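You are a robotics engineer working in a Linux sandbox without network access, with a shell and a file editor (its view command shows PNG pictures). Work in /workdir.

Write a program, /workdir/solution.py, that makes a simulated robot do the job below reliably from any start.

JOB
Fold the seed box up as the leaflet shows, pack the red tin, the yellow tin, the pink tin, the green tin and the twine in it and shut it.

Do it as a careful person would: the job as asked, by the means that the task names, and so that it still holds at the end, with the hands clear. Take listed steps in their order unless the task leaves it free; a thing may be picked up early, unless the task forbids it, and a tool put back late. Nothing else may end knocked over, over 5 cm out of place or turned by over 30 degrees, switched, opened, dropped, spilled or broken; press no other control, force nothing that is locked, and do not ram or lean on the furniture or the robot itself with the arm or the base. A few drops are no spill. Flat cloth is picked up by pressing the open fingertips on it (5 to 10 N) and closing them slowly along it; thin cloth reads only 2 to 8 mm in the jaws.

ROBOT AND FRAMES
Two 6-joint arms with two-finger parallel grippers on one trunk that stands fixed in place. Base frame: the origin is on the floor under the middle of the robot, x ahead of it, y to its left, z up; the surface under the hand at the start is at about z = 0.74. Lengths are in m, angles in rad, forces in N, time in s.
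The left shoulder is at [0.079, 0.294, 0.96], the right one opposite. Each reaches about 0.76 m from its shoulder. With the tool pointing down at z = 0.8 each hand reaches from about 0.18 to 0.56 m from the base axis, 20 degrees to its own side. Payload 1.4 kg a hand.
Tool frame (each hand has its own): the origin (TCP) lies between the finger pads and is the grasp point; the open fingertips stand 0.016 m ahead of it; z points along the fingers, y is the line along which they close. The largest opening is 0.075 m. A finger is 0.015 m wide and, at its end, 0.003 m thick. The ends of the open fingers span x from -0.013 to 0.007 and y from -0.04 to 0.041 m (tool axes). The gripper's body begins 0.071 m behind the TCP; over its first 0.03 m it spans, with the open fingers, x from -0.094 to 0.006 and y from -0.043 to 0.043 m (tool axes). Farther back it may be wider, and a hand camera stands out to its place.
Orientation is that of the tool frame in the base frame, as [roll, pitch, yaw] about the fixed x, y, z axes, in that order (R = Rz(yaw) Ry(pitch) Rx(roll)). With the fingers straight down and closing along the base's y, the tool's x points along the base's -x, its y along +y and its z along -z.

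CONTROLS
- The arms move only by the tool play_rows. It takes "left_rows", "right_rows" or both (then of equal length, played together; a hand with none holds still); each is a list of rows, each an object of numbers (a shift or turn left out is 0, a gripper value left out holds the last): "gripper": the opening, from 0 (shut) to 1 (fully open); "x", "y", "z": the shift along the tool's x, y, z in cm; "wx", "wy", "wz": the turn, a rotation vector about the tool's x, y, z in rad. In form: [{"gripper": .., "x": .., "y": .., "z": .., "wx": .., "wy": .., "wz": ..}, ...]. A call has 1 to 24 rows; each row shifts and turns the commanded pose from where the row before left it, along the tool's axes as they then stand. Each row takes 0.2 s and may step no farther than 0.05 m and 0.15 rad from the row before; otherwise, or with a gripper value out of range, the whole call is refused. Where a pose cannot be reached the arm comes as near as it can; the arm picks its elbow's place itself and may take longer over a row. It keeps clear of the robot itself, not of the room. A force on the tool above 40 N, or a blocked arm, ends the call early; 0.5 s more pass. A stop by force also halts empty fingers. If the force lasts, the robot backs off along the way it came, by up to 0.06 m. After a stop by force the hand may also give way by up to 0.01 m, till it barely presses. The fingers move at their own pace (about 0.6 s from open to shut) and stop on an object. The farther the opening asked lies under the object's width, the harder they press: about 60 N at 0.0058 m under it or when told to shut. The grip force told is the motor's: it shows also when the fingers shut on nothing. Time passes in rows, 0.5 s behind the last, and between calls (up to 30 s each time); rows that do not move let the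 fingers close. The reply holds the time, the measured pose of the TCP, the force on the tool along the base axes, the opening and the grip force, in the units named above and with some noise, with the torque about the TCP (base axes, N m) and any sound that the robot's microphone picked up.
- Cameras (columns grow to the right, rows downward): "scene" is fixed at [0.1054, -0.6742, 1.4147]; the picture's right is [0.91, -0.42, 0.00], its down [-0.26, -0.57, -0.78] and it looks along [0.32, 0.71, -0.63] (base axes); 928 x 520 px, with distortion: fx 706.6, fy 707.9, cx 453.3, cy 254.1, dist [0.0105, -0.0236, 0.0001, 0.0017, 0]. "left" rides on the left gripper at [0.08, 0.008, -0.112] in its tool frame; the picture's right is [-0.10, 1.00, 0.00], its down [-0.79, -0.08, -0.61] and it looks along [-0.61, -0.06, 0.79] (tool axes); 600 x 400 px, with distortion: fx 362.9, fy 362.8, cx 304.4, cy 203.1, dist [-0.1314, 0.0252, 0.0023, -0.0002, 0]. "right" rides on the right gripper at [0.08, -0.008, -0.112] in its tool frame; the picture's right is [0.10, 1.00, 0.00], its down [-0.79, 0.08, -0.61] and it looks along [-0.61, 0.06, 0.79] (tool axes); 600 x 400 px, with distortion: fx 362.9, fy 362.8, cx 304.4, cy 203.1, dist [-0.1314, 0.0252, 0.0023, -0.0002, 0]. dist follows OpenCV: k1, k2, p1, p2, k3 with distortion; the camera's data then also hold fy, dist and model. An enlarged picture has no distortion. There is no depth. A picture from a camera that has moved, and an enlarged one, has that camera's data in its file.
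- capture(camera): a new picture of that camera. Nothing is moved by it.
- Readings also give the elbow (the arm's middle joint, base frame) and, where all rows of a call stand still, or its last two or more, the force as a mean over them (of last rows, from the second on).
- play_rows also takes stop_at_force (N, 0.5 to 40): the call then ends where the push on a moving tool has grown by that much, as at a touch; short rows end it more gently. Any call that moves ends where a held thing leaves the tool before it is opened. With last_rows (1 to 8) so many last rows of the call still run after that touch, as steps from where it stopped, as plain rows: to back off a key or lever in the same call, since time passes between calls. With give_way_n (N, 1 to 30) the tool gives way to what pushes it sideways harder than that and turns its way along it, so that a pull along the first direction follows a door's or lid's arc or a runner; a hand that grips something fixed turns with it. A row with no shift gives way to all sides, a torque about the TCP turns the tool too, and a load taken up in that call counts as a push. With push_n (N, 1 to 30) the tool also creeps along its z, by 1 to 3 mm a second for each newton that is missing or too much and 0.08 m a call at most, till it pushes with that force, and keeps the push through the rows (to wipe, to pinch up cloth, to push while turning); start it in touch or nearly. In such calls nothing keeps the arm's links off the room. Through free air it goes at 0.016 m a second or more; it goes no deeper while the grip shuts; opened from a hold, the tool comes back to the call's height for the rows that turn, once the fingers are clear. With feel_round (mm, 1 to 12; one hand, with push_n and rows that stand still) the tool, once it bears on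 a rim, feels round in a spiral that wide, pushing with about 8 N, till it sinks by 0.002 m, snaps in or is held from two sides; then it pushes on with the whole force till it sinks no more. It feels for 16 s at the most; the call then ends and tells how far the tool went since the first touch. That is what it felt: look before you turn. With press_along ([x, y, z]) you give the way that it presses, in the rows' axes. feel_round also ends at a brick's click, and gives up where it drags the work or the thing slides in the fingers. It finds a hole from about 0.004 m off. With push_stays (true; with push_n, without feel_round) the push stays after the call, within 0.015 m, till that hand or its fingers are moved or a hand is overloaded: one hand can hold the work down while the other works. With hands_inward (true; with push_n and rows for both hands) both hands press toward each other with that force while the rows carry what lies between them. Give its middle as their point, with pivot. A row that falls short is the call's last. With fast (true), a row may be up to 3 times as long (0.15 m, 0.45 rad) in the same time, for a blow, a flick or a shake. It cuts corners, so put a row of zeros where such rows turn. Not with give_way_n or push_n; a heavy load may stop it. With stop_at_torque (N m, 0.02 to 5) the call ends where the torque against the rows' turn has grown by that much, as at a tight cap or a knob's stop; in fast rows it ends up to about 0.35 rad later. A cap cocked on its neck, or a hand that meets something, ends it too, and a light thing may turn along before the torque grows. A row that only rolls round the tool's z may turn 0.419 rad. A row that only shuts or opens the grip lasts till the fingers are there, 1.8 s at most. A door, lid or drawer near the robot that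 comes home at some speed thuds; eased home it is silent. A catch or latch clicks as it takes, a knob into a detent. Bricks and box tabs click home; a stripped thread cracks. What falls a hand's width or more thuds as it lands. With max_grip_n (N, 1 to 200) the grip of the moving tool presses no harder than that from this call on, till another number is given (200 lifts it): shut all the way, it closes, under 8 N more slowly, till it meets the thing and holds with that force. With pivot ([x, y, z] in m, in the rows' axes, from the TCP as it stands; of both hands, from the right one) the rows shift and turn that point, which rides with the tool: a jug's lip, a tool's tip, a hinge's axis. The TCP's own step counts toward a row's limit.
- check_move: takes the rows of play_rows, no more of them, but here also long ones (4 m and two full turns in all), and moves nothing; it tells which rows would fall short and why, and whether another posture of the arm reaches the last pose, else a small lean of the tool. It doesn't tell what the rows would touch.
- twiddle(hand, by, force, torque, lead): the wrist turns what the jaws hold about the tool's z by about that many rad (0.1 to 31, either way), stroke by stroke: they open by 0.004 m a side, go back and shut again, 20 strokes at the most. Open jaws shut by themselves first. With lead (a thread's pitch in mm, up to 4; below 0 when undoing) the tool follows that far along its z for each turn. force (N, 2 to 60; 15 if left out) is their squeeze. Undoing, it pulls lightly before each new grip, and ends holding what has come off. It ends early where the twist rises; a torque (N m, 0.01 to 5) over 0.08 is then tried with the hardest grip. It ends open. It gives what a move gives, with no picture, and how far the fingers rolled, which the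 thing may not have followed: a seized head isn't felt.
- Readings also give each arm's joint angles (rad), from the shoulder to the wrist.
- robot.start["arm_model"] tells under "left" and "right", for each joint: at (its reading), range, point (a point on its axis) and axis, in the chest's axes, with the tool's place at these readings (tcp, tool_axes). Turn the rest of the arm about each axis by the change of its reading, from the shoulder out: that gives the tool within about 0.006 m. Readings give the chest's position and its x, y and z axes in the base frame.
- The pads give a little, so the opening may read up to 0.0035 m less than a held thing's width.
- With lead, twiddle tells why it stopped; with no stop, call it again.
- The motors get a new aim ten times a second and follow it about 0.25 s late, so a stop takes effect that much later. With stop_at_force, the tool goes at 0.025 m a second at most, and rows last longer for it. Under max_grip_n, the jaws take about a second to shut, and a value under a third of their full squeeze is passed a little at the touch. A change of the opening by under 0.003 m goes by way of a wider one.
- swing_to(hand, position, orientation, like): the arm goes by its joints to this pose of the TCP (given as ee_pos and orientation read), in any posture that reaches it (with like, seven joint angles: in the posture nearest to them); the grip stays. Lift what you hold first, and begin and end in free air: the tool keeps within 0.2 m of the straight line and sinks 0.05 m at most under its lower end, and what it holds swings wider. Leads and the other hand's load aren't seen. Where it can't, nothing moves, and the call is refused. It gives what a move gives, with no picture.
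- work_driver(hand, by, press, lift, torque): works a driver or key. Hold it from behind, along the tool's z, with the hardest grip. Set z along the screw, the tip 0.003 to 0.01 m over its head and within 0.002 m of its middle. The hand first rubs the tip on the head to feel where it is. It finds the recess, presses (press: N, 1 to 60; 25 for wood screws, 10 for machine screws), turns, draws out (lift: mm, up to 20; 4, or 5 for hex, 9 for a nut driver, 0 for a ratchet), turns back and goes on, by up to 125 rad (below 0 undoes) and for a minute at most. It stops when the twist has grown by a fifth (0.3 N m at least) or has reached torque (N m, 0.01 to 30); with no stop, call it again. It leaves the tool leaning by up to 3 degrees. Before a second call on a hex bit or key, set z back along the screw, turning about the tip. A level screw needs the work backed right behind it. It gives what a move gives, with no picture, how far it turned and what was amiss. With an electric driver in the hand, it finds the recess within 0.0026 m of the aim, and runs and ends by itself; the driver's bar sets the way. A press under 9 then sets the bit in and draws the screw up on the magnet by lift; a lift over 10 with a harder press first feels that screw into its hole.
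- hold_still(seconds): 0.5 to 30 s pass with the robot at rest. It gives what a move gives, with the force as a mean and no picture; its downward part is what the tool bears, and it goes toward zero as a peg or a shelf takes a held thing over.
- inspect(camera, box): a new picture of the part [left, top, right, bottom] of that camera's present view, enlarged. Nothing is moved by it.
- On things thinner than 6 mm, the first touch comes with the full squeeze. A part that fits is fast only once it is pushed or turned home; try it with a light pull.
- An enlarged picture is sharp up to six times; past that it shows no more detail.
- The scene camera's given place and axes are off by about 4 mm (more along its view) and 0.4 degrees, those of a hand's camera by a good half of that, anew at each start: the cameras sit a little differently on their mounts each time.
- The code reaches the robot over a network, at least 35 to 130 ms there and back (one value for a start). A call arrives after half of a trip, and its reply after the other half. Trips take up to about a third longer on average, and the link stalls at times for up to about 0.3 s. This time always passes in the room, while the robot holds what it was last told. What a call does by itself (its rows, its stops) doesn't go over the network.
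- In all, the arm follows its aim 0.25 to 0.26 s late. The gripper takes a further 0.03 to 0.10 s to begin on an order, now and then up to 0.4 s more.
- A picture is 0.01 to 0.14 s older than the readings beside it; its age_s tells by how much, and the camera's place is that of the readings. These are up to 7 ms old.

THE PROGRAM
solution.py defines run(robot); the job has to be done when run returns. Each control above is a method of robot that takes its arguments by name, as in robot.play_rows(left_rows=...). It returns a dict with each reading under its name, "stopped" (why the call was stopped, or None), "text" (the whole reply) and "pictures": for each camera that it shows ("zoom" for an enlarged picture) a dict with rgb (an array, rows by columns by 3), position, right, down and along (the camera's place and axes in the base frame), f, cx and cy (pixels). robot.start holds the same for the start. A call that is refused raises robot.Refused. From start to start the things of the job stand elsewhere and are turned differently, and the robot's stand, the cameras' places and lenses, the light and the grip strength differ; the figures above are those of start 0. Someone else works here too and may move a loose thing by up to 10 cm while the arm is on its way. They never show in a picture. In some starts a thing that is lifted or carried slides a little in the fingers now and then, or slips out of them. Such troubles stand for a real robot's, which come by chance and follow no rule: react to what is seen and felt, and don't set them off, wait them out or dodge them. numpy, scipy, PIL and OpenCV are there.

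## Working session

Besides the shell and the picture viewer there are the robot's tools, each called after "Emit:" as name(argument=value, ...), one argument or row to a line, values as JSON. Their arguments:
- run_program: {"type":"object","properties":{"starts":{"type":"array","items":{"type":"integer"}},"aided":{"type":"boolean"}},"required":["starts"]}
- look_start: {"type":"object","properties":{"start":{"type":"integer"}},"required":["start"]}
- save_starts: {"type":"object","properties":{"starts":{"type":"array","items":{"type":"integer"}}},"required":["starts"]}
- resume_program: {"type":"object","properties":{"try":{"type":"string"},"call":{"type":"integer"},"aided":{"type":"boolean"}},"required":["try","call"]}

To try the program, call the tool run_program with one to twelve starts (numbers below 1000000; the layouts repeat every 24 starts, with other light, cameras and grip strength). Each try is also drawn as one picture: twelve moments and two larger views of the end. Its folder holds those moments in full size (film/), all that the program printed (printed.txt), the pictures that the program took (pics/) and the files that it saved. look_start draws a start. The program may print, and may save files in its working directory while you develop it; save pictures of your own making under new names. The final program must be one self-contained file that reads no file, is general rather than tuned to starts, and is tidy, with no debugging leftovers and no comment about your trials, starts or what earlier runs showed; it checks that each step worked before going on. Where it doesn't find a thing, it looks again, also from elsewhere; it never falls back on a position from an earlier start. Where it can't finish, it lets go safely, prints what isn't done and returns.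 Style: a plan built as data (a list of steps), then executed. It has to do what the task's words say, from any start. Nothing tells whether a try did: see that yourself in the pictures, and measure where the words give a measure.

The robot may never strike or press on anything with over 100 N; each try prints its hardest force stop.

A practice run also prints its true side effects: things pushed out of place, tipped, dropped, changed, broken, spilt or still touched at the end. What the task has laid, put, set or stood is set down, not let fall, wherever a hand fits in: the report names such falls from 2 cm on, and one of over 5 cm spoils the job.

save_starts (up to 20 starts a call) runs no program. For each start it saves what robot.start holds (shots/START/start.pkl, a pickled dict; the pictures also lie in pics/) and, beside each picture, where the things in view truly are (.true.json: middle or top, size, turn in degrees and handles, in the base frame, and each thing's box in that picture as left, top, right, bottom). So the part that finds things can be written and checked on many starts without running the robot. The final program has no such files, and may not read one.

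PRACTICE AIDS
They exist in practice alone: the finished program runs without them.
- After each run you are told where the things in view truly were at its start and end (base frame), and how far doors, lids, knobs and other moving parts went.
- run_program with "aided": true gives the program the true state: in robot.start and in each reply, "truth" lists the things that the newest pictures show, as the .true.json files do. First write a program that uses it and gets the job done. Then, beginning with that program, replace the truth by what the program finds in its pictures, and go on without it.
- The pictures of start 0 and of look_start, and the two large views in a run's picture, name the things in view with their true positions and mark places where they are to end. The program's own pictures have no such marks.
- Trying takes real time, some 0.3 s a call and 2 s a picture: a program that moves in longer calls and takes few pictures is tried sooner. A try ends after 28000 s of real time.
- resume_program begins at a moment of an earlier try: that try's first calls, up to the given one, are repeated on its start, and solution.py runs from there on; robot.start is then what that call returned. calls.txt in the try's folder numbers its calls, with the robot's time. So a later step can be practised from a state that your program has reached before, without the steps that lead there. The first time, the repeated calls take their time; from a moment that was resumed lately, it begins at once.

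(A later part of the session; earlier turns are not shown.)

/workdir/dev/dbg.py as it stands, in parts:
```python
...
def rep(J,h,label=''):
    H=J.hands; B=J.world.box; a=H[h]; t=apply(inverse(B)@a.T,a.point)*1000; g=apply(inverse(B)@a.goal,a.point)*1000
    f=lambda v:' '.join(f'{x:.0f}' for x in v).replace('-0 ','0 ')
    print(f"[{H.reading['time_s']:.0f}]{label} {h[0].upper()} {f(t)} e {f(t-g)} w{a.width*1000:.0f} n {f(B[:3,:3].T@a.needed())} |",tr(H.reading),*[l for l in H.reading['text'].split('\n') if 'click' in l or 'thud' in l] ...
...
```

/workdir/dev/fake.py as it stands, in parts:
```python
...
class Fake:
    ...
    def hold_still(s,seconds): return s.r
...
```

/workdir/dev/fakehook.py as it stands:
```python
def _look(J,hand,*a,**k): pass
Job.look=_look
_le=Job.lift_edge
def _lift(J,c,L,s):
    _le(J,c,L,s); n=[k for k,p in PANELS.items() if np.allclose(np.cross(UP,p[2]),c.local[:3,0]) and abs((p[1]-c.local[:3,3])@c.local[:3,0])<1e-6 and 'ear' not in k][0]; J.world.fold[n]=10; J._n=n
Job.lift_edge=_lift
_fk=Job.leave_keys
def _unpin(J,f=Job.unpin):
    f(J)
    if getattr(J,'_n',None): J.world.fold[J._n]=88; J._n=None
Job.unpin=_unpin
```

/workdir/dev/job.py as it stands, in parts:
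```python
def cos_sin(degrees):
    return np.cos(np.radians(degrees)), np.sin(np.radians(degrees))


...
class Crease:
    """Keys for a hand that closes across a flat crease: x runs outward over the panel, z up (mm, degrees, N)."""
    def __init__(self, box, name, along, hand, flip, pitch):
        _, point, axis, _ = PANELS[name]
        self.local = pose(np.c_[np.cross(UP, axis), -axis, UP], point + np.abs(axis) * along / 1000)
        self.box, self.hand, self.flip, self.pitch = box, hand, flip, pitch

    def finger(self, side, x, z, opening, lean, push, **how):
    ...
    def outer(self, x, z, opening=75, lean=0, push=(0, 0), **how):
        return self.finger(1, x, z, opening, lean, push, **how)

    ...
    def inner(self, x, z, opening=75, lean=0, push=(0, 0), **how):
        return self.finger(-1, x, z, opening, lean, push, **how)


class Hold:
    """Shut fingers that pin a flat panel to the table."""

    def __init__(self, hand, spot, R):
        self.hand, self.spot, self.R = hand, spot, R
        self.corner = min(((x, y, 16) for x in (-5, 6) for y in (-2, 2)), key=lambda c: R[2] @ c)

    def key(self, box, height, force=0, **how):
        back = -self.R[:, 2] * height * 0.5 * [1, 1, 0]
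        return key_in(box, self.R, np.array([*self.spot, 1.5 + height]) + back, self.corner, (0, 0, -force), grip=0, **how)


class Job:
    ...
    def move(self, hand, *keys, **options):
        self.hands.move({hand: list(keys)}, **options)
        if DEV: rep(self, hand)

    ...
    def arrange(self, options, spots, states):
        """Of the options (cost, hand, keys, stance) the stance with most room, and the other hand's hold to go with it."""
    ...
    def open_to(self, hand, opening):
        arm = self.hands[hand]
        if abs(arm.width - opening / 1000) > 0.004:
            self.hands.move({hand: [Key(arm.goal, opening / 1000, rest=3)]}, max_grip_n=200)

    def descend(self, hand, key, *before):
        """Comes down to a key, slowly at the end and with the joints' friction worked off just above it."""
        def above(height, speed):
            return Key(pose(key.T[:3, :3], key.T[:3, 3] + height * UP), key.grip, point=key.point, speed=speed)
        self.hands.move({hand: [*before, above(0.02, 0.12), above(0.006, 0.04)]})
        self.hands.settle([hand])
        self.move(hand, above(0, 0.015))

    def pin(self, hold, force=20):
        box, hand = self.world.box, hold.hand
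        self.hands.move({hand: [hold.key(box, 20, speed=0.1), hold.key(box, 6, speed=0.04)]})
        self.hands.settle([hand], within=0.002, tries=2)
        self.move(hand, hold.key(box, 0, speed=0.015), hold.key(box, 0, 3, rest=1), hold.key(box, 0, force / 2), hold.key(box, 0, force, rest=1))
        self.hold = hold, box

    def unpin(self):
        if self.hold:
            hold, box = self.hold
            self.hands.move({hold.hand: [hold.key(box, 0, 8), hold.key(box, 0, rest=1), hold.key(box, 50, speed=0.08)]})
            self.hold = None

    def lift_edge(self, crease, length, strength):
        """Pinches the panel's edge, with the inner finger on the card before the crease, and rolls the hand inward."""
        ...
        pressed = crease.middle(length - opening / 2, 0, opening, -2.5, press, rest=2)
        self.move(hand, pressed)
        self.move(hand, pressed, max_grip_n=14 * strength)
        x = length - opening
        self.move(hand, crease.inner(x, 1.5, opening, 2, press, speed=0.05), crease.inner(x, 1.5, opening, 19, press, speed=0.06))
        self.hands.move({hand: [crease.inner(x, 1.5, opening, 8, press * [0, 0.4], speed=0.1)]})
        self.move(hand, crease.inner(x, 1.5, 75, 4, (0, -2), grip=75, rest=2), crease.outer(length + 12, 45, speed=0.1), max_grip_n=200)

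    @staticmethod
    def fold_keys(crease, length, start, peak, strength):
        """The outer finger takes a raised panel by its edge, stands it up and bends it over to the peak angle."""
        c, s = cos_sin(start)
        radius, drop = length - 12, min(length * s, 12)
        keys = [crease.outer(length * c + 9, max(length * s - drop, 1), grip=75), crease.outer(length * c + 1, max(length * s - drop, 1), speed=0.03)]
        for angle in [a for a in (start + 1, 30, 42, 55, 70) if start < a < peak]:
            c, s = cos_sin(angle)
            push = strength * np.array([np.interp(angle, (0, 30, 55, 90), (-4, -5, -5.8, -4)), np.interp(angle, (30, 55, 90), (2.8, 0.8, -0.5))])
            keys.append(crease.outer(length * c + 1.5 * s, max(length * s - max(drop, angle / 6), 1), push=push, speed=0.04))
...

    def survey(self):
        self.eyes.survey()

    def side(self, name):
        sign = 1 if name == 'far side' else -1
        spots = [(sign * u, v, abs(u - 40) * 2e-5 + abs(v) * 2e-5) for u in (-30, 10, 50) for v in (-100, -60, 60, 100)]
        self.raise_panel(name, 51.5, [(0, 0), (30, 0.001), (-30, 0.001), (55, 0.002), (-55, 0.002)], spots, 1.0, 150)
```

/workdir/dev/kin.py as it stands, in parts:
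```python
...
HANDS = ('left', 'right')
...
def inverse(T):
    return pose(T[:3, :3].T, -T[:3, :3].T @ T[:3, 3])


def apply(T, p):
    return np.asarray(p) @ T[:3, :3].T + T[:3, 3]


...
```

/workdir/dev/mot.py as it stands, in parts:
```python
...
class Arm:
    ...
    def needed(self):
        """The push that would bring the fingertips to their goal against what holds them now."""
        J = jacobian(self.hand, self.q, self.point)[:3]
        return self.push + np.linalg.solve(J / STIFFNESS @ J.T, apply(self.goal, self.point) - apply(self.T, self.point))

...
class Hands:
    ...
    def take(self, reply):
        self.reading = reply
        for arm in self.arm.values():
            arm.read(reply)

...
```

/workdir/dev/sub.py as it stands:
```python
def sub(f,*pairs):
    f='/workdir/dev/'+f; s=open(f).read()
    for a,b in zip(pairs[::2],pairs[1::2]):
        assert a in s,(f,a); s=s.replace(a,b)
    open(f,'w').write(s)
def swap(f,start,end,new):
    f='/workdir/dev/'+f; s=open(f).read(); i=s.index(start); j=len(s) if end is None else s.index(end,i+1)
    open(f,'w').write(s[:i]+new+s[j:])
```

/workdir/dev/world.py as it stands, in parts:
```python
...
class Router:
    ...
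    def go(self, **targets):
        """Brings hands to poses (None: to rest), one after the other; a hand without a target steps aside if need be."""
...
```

```bash
cd /workdir/dev; python3 - <<'E'
from sub import *
swap('job.py','    @staticmethod\n    def fold_keys','    def survey(','''    def engage(self, crease, length, angle):
        """Brings the outer pad against the edge of a panel that stands at this angle."""
        c, s = cos_sin(angle)
        hand, height = crease.hand, max(length * s - crease.overlap, -1.5)
        press = (0, -3 if height < 4 else 0)
        height = -1.5 if height < 4 else height
        self.descend(hand, crease.outer(length * c + 9, height, lean=-4, grip=75), crease.outer(length * c + 12, length * s + 30))
        self.move(hand, crease.outer(length * c + 9, height, lean=-4, push=press),
                  crease.outer(length * c + 1.5 * s, height, lean=-4, push=np.add(press, (-2, 0)), speed=0.03))
        return length * s - height

    def bend(self, crease, length, start, peak, strength):
        """Pushes a raised panel over toward the peak angle, step by step, with as much force as it turns out to need."""
        hand, arm = crease.hand, self.hands[crease.hand]
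        overlap = self.engage(crease, length, start)
        angle, force, stalls = start, 1.5 * strength, 0
        if start < 20:
            self.move(hand, *[crease.arc(length, overlap, a, f * strength, speed=0.03) for a, f in ((start + 1, 1), (start + 12, 3.5), (start + 24, 5))])
            angle, force = start + 22, 5 * strength
        for _ in range(14):
            if angle > peak - 3 or stalls == 2:
                break
            goal = min(angle + 16, peak + 4)
            self.move(hand, crease.arc(length, overlap, goal, force, speed=0.06))
            reached, force = crease.felt(arm, length)
            stalls = stalls + 1 if force > 9 * strength and reached < angle + 4 else 0
            angle, force = reached, np.clip(force, 0, 9.5 * strength)
        return angle, force

    def leave(self, crease, length, angle):
        keys = [crease.arc(length, crease.overlap, a, 0, speed=0.08) for a in np.linspace(angle, max(angle - 65, 0.4 * angle), 5)[1:]]
        x = length * cos_sin(max(angle - 65, 0.4 * angle))[0]
        self.move(crease.hand, *keys, crease.outer(x + 10, length + 25, 75, grip=75, speed=0.1))

    def raise_panel(self, name, length, alongs, spots, strength, peak):
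        options = []
        for (along, cost), hand, flip, pitch in product(alongs, HANDS, (1, -1), (0, 15, -15, 30, -30)):
            crease = Crease(self.world.box, name, along, hand, flip, pitch)
            keys = [crease.arc(length, 10, a, 0) for a in (45, 90, peak)]
            keys += [crease.inner(-18, 1.5, lean=19), crease.outer(length + 9, -1.5, lean=-4), crease.outer(length + 12, 60)]
            options.append((cost + abs(pitch) * 3e-4, hand, keys, crease))
        crease, hold = self.arrange(options, spots, [{name: 90}])
        hand = crease.hand
        self.open_to(hold.hand, 0)
        self.open_to(hand, 75)
        self.router.go(**{hold.hand: hold.key(self.world.box, 50).T, hand: crease.outer(length + 12, 45).T})
        self.look(hand)
        self.pin(hold)
        dwell = iter((8, 0.5, 0.5, 0.5, 8))
        for _ in range(9):
            crease.box, start = self.world.box, self.world.fold[name]
            if start < 3.5:
                self.lift_edge(crease, length, strength)
            else:
                angle, force = self.bend(crease, length, start, 55 if start < 15 else peak, strength)
                if angle > 100:
                    d = next(dwell, None)
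                    if d is None: break
                    self.hands.take(self.robot.hold_still(seconds=d)); rep(self, hand, f'held {d}')
                self.leave(crease, length, angle)
            self.look(hand)
        self.unpin()

''')
sub('job.py',"        self.box, self.hand, self.flip, self.pitch = box, hand, flip, pitch\n","        self.box, self.hand, self.flip, self.pitch, self.overlap = box, hand, flip, pitch, 12\n",
"\n\nclass Hold:",'''
    def arc(self, length, overlap, angle, force, **how):
        """The outer pad, reaching this far past the edge of a panel at this angle, presses square on it with the force."""
        c, s = cos_sin(angle)
        opening = np.interp(angle, (80, 90), (75, 75))
        place = (length * c + 1.5 * s, length * s - overlap) if angle < 90 else (length - overlap) * np.array([c, s]) + [1.5 * s, -1.5 * c]
        along = np.interp(angle, (20, 60), (4.5, 0)) * (force > 0) + 0.2 * force
        push = force * np.array([-s, c]) - along * np.array([c, s])
        return self.outer(*place, opening, np.interp(angle, (10, 40), (-4, 0)), push, grip=opening, **how)

    def felt(self, arm, length):
        """The panel's angle by the place of the outer fingertip, and the force with which that presses square on it."""
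        F = self.box @ self.local
        x, _, z = 1000 * apply(inverse(F) @ arm.T, arm.point)
        angle = np.degrees(np.arccos(min(x / length, 1)) if x > 0 else np.arctan2(z, x))
        c, s = cos_sin(angle)
        return angle, F[:3, :3].T @ arm.needed() @ [-s, 0, c]


class Hold:''',"spots, 1.0, 150)","spots, 1.0, 140)")
E
./mk d1; sed -i '/^_fk=/d' fakehook.py; python3 fake.py 5 | head -6 | cut -c1-100
```

```text
#### start 5
== 0 survey
-- call 1 t 0 cpu 0
== 1 far side
arrange 0.0157 {'hand': 'left', 'flip': 1, 'pitch': 0, 'overlap': 12} [10, -60] [ 2.9  5.  -8.2]
-- call 84 t 108 cpu 2
```

Emit:
resume_program(
  try="013_start5",
  call=42,
  aided=true,
)

```text
start 5: the program ran to its end; ended at 258 s after 166 calls; force stops 0; side effects: swap box left side is still touched; picture: runs/019_start5/film.png
truly, at the start (base frame, m): seed box middle [0.358, 0.067, 0.741], turned 172.0 degrees; red tin middle [0.574, -0.141, 0.755], turned 143.0 degrees; seed box inside top [0.357, 0.065, 0.743], turned 172.0 degrees; yellow tin middle [0.582, -0.076, 0.755], turned 160.0 degrees; pink tin middle [0.59, -0.01, 0.755], turned 177.0 degrees; green tin middle [0.598, 0.055, 0.755], turned -166.0 degrees; twine middle [0.606, 0.121, 0.756], turned 83.0 degrees; seed box front wall middle [0.371, 0.168, 0.741], turned to -0.0 degrees (shut 90.0, open 0.0); seed box wall top middle [0.375, 0.197, 0.741], turned to -0.0 degrees (shut 90.0, open 0.0); seed box inner wall middle [0.379, 0.225, 0.741], turned to -0.0 degrees (shut 90.0, open 0.0); seed box right front ear middle [0.25, 0.185, 0.741], turned to -0.0 degrees (shut 90.0, open 0.0); red sock middle [0.314, -0.519, 0.767]; seed box left front ear middle [0.492, 0.153,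 0.741], turned to -0.0 degrees (shut 90.0, open 0.0); seed box right side middle [0.237, 0.083, 0.741], turned to 0.0 degrees (shut 90.0, open 0.0); dark wooden tray middle [0.378, -0.515, 0.76], turned -90.0 degrees; seed box left side middle [0.479, 0.051, 0.741], turned to 0.0 degrees (shut 90.0, open 0.0)
truly, at the end (base frame, m): seed box middle [0.308, 0.067, 0.742], turned -178.0 degrees; red tin middle [0.574, -0.141, 0.755], turned 143.0 degrees; seed box inside top [0.308, 0.065, 0.743], turned -178.0 degrees; yellow tin middle [0.582, -0.076, 0.755], turned 160.0 degrees; pink tin middle [0.59, -0.01, 0.755], turned 177.0 degrees; green tin middle [0.598, 0.055, 0.755], turned -166.0 degrees; twine middle [0.606, 0.121, 0.756], turned 83.0 degrees; seed box left side middle [0.406, 0.07, 0.767], turned to 86.9 degrees (shut 90.0, open 0.0); seed box back wall middle [0.311, -0.035, 0.742], turned to -0.0 degrees (shut 90.0, open 0.0); seed box left front ear middle [0.403, 0.172, 0.767], turned to -0.2 degrees (shut 90.0, open 0.0); seed box left back ear middle [0.409, -0.032, 0.767], turned to -0.3 degrees (shut 90.0, open 0.0); seed box front wall middle [0.305, 0.169, 0.742], turned to 0.0 degrees (shut 90.0, open 0.0); seed box lid middle [0.313, -0.132, 0.742], turned to 0.0 degrees (shut 90.0, open 0.0); seed box wall top middle [0.305, 0.198, 0.742], turned to -0.0 degrees (shut 90.0, open 0.0); seed box left lid wing middle [0.425, -0.132, 0.742], turned to 0.1 degrees (shut 90.0, open 0.0); seed box inner wall middle [0.304, 0.227, 0.742], turned to 0.0 degrees (shut 90.0, open 0.0)
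truly, parts that move: seed box front wall turns from 90 (shut) to 0 (open) degrees: -0 at the start, -0.1 to 0.2 on the way, 0 at the end; seed box wall top turns from 90 (shut) to 0 (open) degrees: -0 at the start, -0 to -0 on the way, -0 at the end; seed box inner wall turns from 90 (shut) to 0 (open) degrees: -0 at the start, -0 to -0 on the way, 0 at the end; seed box right front ear turns from 90 (shut) to 0 (open) degrees: -0 at the start, -0 to -0 on the way, -0 at the end; seed box left front ear turns from 90 (shut) to 0 (open) degrees: -0 at the start, -0.2 to -0 on the way, -0.2 at the end; seed box right side turns from 90 (shut) to 0 (open) degrees: 0 at the start, 0 to 0.1 on the way, 0.1 at the end; seed box left side turns from 90 (shut) to 0 (open) degrees: 0 at the start, 0 to 134.3 on the way, 86.9 at the end; seed box left back ear turns from 90 (shut) to 0 (open) degrees: 0 at the start, -0.3 to 6.5 on the way, -0.3 at the end
```

```bash
cd /workdir; dev/lg 019 5
```

```text
## 5
resume /workdir/runs/013_start5/ck_1_80.9.pkl 80.9
== 1 far side
arrange 0.0159 {'hand': 'left', 'flip': 1, 'pitch': 0, 'overlap': 12} [10, -100] [ 2.9  5.  -8.2]
look box 358 67 -8
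[93] R 6 -107 -4 e -4 -7 -5 w0 n 0 2 -21 | 
[97] L 117 30 1 e 1 0 1 w75 n 0 0 -0 | 
[100] L 113 29 -1 e 0 -1 -1 w64 n -1 0 -7 | 
[102] L 114 28 -2 e -2 -2 -2 w56 n -5 0 -12 | box 357 67 -7
[103] L 114 28 -2 e -2 -2 -2 w56 n -5 0 -12 | 
[105] L 83 30 -3 e -1 0 -4 w46 n -6 0 -11 | box 356 68 -7 FS=23
[108] L 160 28 50 e 0 -2 5 w75 n 1 0 -1 | FS=4
look 
[111] L 161 26 5 e 4 -4 6 w75 n 0 0 -2 | 
[112] L 151 27 -2 e 3 -3 -0 w75 n -2 0 -3 | 
[114] L 136 32 18 e -6 2 -1 w75 n -6 0 2 | box 351 69 -5 tilt 4 back=4 FS=18 FBE=3 NBE=4
[115] L 135 30 28 e 0 0 -1 w75 n -6 0 2 | box 351 68 -5 tilt 8 back=8 FS=22 FBE=6 NBE=7
[116] L 128 32 35 e 2 2 -2 w75 n -6 0 3 | box 349 69 -5 tilt 6 back=6 FS=35 FBE=4 NBE=6
[118] L 155 27 76 e 0 -3 -1 w75 n 0 0 0 | box 349 70 -5 back=0 FS=12 FBE=1 NBE=1
look 
[122] L 155 29 -1 e -1 -1 1 w75 n 0 0 -0 | 
[123] L 150 29 -3 e 3 -1 -1 w75 n -3 0 -2 | 
[125] L 137 29 14 e -2 -1 -4 w75 n -6 0 3 | box 349 70 -4 FS=31
[126] L 131 31 22 e 1 1 -5 w75 n -6 0 4 | box 347 70 -4 tilt 1 back=1 FS=39
[126] L 119 31 31 e -5 1 -1 w75 n -6 0 2 | box 347 70 -4 back=0 FS=57
[129] L 151 28 71 e -2 -2 -6 w75 n 0 0 2 | FS=26
look 
[133] L 151 29 8 e -1 -1 -2 w75 n 0 0 1 | 
[134] L 138 32 6 e -5 2 -4 w75 n -2 0 1 | FS=29
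[135] L 132 31 17 e -4 1 -6 w75 n -3 0 1 | FS=43
[136] L 122 30 30 e 0 0 -3 w75 n -3 0 2 | box 347 70 -4 tilt 2 back=2 FS=59 NBE=2
[137] L 104 31 34 e -5 1 -4 w75 n -4 0 1 | box 347 70 -4 tilt 1 back=1 FS=79
[138] L 94 32 34 e 0 2 -6 w75 n -4 0 1 | box 347 70 -4 FS=92
[138] L 82 32 31 e -2 2 -6 w75 n -4 0 0 | FS=112
[140] L 75 32 28 e 3 2 -3 w75 n -4 0 -1 | FS=125
[140] L 72 31 24 e 6 1 -1 w75 n -3 0 -2 | FS=134
[141] L 71 30 24 e 6 0 -0 w75 n -3 0 -2 | 
[142] L 71 30 24 e 6 0 -1 w75 n -3 0 -2 | 
[143] L 71 30 24 e 6 0 -0 w75 n -3 0 -2 | 
[144] L 71 30 24 e 6 0 -1 w75 n -2 0 -1 | 
[144] L 71 30 24 e 6 0 -1 w75 n -2 0 -1 | 
[145] L 71 30 24 e 6 0 -0 w75 n -2 0 -1 | 
[146] L 72 30 24 e 6 0 -0 w75 n -2 0 -1 | 
[154]held 8 L 71 30 24 e 6 0 -0 w75 n -2 0 -1 | 
[156] L 124 31 73 e 1 1 -4 w75 n -1 0 1 | FS=79
look 
[161] L 114 31 38 e -1 1 -0 w75 n 0 0 0 | 
[162] L 97 34 35 e -10 4 -4 w75 n -1 0 1 | FS=89
[163] L 91 33 36 e -3 3 -3 w75 n -1 0 1 | box 347 70 -4 tilt 1 FS=99
[164] L 83 33 34 e 1 3 -2 w75 n -2 -1 0 | FS=111
[165] L 78 33 31 e 5 3 -1 w75 n -2 -1 -0 | box 347 70 -4 FS=119
[166] L 73 33 29 e 5 3 0 w75 n -2 -1 -1 | FS=127
[167] L 71 32 25 e 5 2 1 w75 n -2 -1 -1 | FS=134
[168] L 70 32 25 e 5 2 0 w75 n -2 0 -2 | 
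[168] L 70 31 25 e 5 1 1 w75 n -2 0 -2 | 
[169] L 70 31 25 e 4 1 1 w75 n -2 0 -2 | 
[170] L 70 31 25 e 5 1 1 w75 n -2 0 -2 | 
[171] L 70 32 25 e 4 2 1 w75 n -2 0 -2 | 
[171] L 70 31 25 e 4 1 1 w75 n -2 0 -3 | 
[172] L 70 31 25 e 4 1 0 w75 n -2 0 -3 | 
[173]held 0.5 L 70 31 25 e 4 2 1 w75 n -2 0 -3 | 
[175] L 123 34 73 e 0 4 -4 w75 n -1 -1 1 | FS=80
look 
[180] L 115 30 37 e 0 0 -1 w75 n 0 0 0 | 
[181] L 97 32 33 e -10 2 -6 w75 n -1 0 1 | FS=89
[182] L 92 31 35 e -3 1 -5 w75 n -2 0 1 | box 347 70 -4 tilt 1 FS=98
[183] L 84 31 33 e 3 1 -4 w75 n -2 0 1 | FS=110
[184] L 79 31 30 e 4 1 -3 w75 n -2 0 1 | box 347 70 -4 FS=119
[184] L 74 31 26 e 5 1 -2 w75 n -2 0 0 | FS=129
[185] L 73 29 24 e 7 -1 -1 w75 n -2 0 0 | FS=134
[186] L 72 29 23 e 6 -1 -1 w75 n -2 0 0 | 
[187] L 73 29 23 e 7 -1 -1 w75 n -2 0 1 | 
[188] L 73 29 23 e 7 -1 -1 w75 n -2 0 1 | 
[188] L 73 29 24 e 8 -1 -0 w75 n -2 0 1 | FS=131
[189] L 73 29 24 e 8 -1 -0 w75 n -2 0 1 | 
[190] L 73 29 24 e 8 -1 -0 w75 n -2 0 1 | 
[191] L 73 29 24 e 8 -1 -0 w75 n -2 0 1 | 
[191] L 73 29 24 e 8 -1 -0 w75 n -2 0 1 | 
[192] L 74 29 24 e 8 -1 -0 w75 n -2 0 1 | 
[193]held 0.5 L 74 29 24 e 8 -1 -0 w75 n -2 0 1 | 
[195] L 126 30 73 e 1 0 -3 w75 n -1 0 1 | FS=80
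look 
[200] L 114 30 40 e -1 0 2 w75 n 0 0 -1 | 
[201] L 96 34 35 e -11 4 -3 w75 n -1 0 0 | FS=90
[202] L 91 33 37 e -3 3 -2 w75 n -1 0 0 | box 347 70 -4 tilt 1 FS=99
[203] L 84 33 35 e 2 3 -1 w75 n -2 -1 0 | FS=110
[204] L 77 33 32 e 3 3 -1 w75 n -2 -1 -0 | box 347 70 -4 FS=119
[205] L 72 33 29 e 4 3 1 w75 n -2 -1 -1 | FS=128
[206] L 71 31 26 e 6 1 2 w75 n -2 0 -2 | FS=133
[206] L 70 31 26 e 5 1 1 w75 n -2 0 -2 | 
[207] L 70 31 25 e 5 1 1 w75 n -2 0 -2 | 
```

```bash
cd /workdir; ls; ls dev; wc -l dev/*.py; cat dev/mk; cat dev/lg
```

```text
__pycache__
dev
pics
runs
shots
solution.py
start0
box.py
cam.py
d1.py
d2.py
dbg.py
dv.py
eyes.py
fake.py
fakehook.py
flat.py
job.py
kin.py
lg
mk
mon.py
mot.py
old
p1.py
sub.py
world.py
   62 dev/box.py
   37 dev/cam.py
    3 dev/d1.py
   39 dev/d2.py
   61 dev/dbg.py
   35 dev/dv.py
   73 dev/eyes.py
   29 dev/fake.py
   10 dev/fakehook.py
  154 dev/flat.py
  238 dev/job.py
  120 dev/kin.py
    8 dev/mon.py
  196 dev/mot.py
   23 dev/p1.py
    8 dev/sub.py
  151 dev/world.py
 1247 total
#!/bin/bash
cd /workdir/dev; for f in kin cam box mot world flat eyes job dbg "$@"; do cat $f.py; echo; echo; done > ../solution.py; python3 -m py_compile ../solution.py
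#!/bin/bash
# lg RUN starts...
r=$1; shift; for s in "$@"; do echo "## $s"; cat /workdir/runs/${r}_start$s/log.txt | cut -c1-230 | head -${N:-90}; done
```

```bash
cd /workdir/dev; cat kin.py cam.py box.py
```

```text
import copy
from itertools import product
import numpy as np
from scipy.spatial.distance import cdist
from scipy.spatial.transform import Rotation as Rot

HANDS = ('left', 'right')
TABLE = 0.74
UP = np.array([0.0, 0.0, 1.0])
TIP = np.array([0.0, 0.0, 0.016])


def other_hand(hand):
    return HANDS[hand == 'left']


def unit(v):
    v = np.asarray(v, float)
    return v / np.linalg.norm(v)


def rot(axis, angle):
    x, y, z = axis
    k = np.array([[0, -z, y], [z, 0, -x], [-y, x, 0.0]])
    return np.eye(3) + np.sin(angle) * k + (1 - np.cos(angle)) * k @ k


def rx(a):
    c, s = np.cos(a), np.sin(a)
    return np.array([[1, 0, 0], [0, c, -s], [0, s, c]])


def ry(a):
    c, s = np.cos(a), np.sin(a)
    return np.array([[c, 0, s], [0, 1, 0], [-s, 0, c]])


def rz(a):
    c, s = np.cos(a), np.sin(a)
    return np.array([[c, -s, 0], [s, c, 0], [0, 0, 1]])


def rotvec(R):
    return Rot.from_matrix(R).as_rotvec()


def from_rotvec(w):
    a = np.linalg.norm(w)
    return np.eye(3) if a < 1e-12 else rot(np.asarray(w) / a, a)


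def pose(R, p):
    T = np.eye(4)
    T[:3, :3], T[:3, 3] = R, p
    return T


def inverse(T):
    return pose(T[:3, :3].T, -T[:3, :3].T @ T[:3, 3])


def apply(T, p):
    return np.asarray(p) @ T[:3, :3].T + T[:3, 3]


SHOULDER = {'left': np.array([0.06, 0.3, 0.96]), 'right': np.array([0.06, -0.3, 0.96])}
UPPER, FORE, WRIST = 0.264, np.array([0.245, 0.0, 0.06]), 0.074
HAND = np.array([0.1663, 0.0, -0.044])
Q_LOW = np.array([-2.58, -1.536, -1.536, -1.536, -1.536, -2.059])
Q_HIGH = np.array([2.58, 2.059, 1.483, 1.536, 1.536, 2.059])


def read_joints(hand, reading):
    q = np.array(reading[hand + '_joint angles'], float)[[0, 1, 3, 4, 5, 6]] - [0, 0, np.pi / 2, 0, np.pi / 2, 0]
    return q * ([-1, 1, 1, 1, 1, -1] if hand == 'left' else [1, 1, 1, 1, -1, 1])


def chain(hand, q):
    R0 = rz(q[0])
    p1 = SHOULDER[hand] + R0[:, 0] * 0.02
    R1 = R0 @ ry(q[1])
    p2 = p1 + R1[:, 2] * UPPER
    R2 = R1 @ ry(q[2])
    p3 = p2 + R2 @ FORE
    R3 = R2 @ ry(q[3])
    p4 = p3 + R3[:, 0] * WRIST
    R4 = R3 @ rz(q[4])
    R5 = R4 @ rx(q[5])
    points = np.array([SHOULDER[hand], p1, p2, p3, p4, p4])
    axes = np.array([UP, R0[:, 1], R0[:, 1], R0[:, 1], R3[:, 2], R4[:, 0]])
    return points, axes, pose(R5 @ ry(np.pi / 2), p4 + R5 @ HAND)


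def forward(hand, q):
    return chain(hand, q)[2]


def jacobian(hand, q, tool_point=np.zeros(3)):
    points, axes, T = chain(hand, q)
    return np.vstack([np.cross(axes, apply(T, tool_point) - points).T, axes.T])


def solve_joints(hand, T):
    R5 = T[:3, :3] @ ry(-np.pi / 2)
    w = T[:3, 3] - R5 @ HAND - SHOULDER[hand]
    q0 = np.arctan2(w[1], w[0])
    M = rz(-q0) @ R5
    pitch = np.arctan2(-M[2, 0], M[0, 0])
    q4 = np.arcsin(np.clip(M[1, 0], -1, 1))
    N = rz(-q4) @ ry(-pitch) @ M
    r = np.hypot(w[0], w[1]) - 0.02 - WRIST * np.cos(pitch)
    z = w[2] + WRIST * np.sin(pitch)
    fore = np.hypot(FORE[0], FORE[2])
    c = (r * r + z * z - UPPER ** 2 - fore ** 2) / (2 * UPPER * fore)
    bend = np.arccos(np.clip(c, -1, 1))
    q1 = np.arctan2(r, z) - np.arctan2(fore * np.sin(bend), UPPER + fore * np.cos(bend))
    q2 = bend - np.arctan2(FORE[0], FORE[2])
    q = np.array([q0, q1, q2, pitch - q1 - q2, q4, np.arctan2(N[2, 1], N[1, 1])])
    room = min(np.min(q - Q_LOW), np.min(Q_HIGH - q), 8 * (UPPER + fore - np.hypot(r, z)) - 0.05)
    return q, room
import cv2


class View:
    """A picture with the place and lens of the camera that took it."""

    def __init__(self, picture, T=None):
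        self.rgb = picture['rgb']
        R = np.array([picture['right'], picture['down'], picture['along']], float).T
        self.T = pose(Rot.from_matrix(R).as_matrix(), picture['position']) if T is None else T
        self.f = np.array([picture['f'], picture.get('fy', picture['f'])])
        self.c = np.array([picture['cx'], picture['cy']])
        self.dist = np.array(picture.get('dist', np.zeros(5)), float)
        self.size = np.array(self.rgb.shape[1::-1])

    def lens(self, q):
        z = np.maximum(q[..., 2], 1e-3)
        x, y = q[..., 0] / z, q[..., 1] / z
        k1, k2, p1, p2, k3 = self.dist
        r2 = np.minimum(x * x + y * y, 2.0)
        k = 1 + r2 * (k1 + r2 * (k2 + r2 * k3))
        xd = x * k + 2 * p1 * x * y + p2 * (r2 + 2 * x * x)
        yd = y * k + 2 * p2 * x * y + p1 * (r2 + 2 * y * y)
        return np.stack([xd, yd], -1) * self.f + self.c

    def project(self, points):
        return self.lens(apply(inverse(self.T), points))

    def rays(self, pixels):
        K = np.array([[self.f[0], 0, self.c[0]], [0, self.f[1], self.c[1]], [0, 0, 1]])
        stop = (cv2.TERM_CRITERIA_COUNT, 20, 0)
        xy = cv2.undistortPointsIter(np.asarray(pixels, float).reshape(-1, 1, 2), K, self.dist, None, None, stop)[:, 0]
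        return np.c_[xy, np.ones(len(xy))] @ self.T[:3, :3].T

    def on_level(self, pixels, z):
        d = self.rays(pixels)
        return self.T[:3, 3] + d * ((z - self.T[2, 3]) / d[:, 2:])
# The blank in its own frame (mm): u across it (far side positive), v toward the front wall, w up.
CARD = 0.003
MID = TABLE + CARD / 2


def mirrored(points):
    return [(-u, v) for u, v in points]


def both_halves(points):
    return points + mirrored(points)[::-1]


def make_panels():
    panels = {
        'floor': (None, (0, 0), (1, 0), both_halves([(96.5, -76.5), (96.5, 76.5)])),
        'front': ('floor', (0, 76.6), (1, 0), both_halves([(97, 76.6), (97, 127.8)])),
        'top': ('front', (0, 127.8), (1, 0), both_halves([(93.5, 127.8), (93.5, 134.2)])),
        'inner': ('top', (0, 134.2), (1, 0), both_halves([(93.5, 134.2), (91.5, 184)])),
        'back': ('floor', (0, -76.6), (-1, 0), both_halves([(97, -127.8), (97, -76.6)])),
        'lid': ('back', (0, -127.8), (-1, 0), both_halves([(92.5, -271), (92.5, -127.8)])),
        'flap': ('lid', (0, -271), (-1, 0), both_halves([(74, -314.5), (86, -271)])),
    }
    ear = [(100, 73.3), (146, 73.3), (146, 114), (137, 132), (100, 132)]
    wing = [(92.5, -265), (134.5, -249), (134.5, -182), (123, -159), (109, -141.5), (92.5, -133.5)]
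    for s, name in ((1, 'far'), (-1, 'near')):
        def put(points, t=1):
            return [(s * u, t * v) for u, v in points][::s * t]
        side = name + ' side'
        panels[side] = ('floor', (96.5 * s, 0), (0, -s), put([(96.5, -73.3), (148, -73.3), (148, 73.3), (96.5, 73.3)]))
        panels[name + ' front ear'] = (side, (0, 73.3), (1, 0), put(ear))
        panels[name + ' back ear'] = (side, (0, -73.3), (-1, 0), put(ear, -1))
        panels[name + ' wing'] = ('lid', (92.5 * s, 0), (0, -s), put(wing))
    return {k: (parent, np.array([*p, 0]) / 1000, np.array([*a, 0.0]), np.array(outline, float) / 1000)
            for k, (parent, p, a, outline) in panels.items()}


PANELS = make_panels()


def panel_frames(T, angles):
    """The place of each panel's flat coordinates, for a box at T with these fold angles (rad)."""
    frames = {}
    for name, (parent, point, axis, _) in PANELS.items():
        if parent is None:
            frames[name] = T
        else:
            R = rot(axis, angles.get(name, 0.0))
            frames[name] = frames[parent] @ pose(R, point - R @ point)
    return frames


def box_frame(x, y, yaw):
    return pose(rz(yaw), [x, y, MID])


def moved(box, change):
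    return box @ box_frame(*change) @ pose(np.eye(3), [0, 0, -MID])


def yaw_of(T):
    return np.arctan2(T[1, 0], T[0, 0])
```

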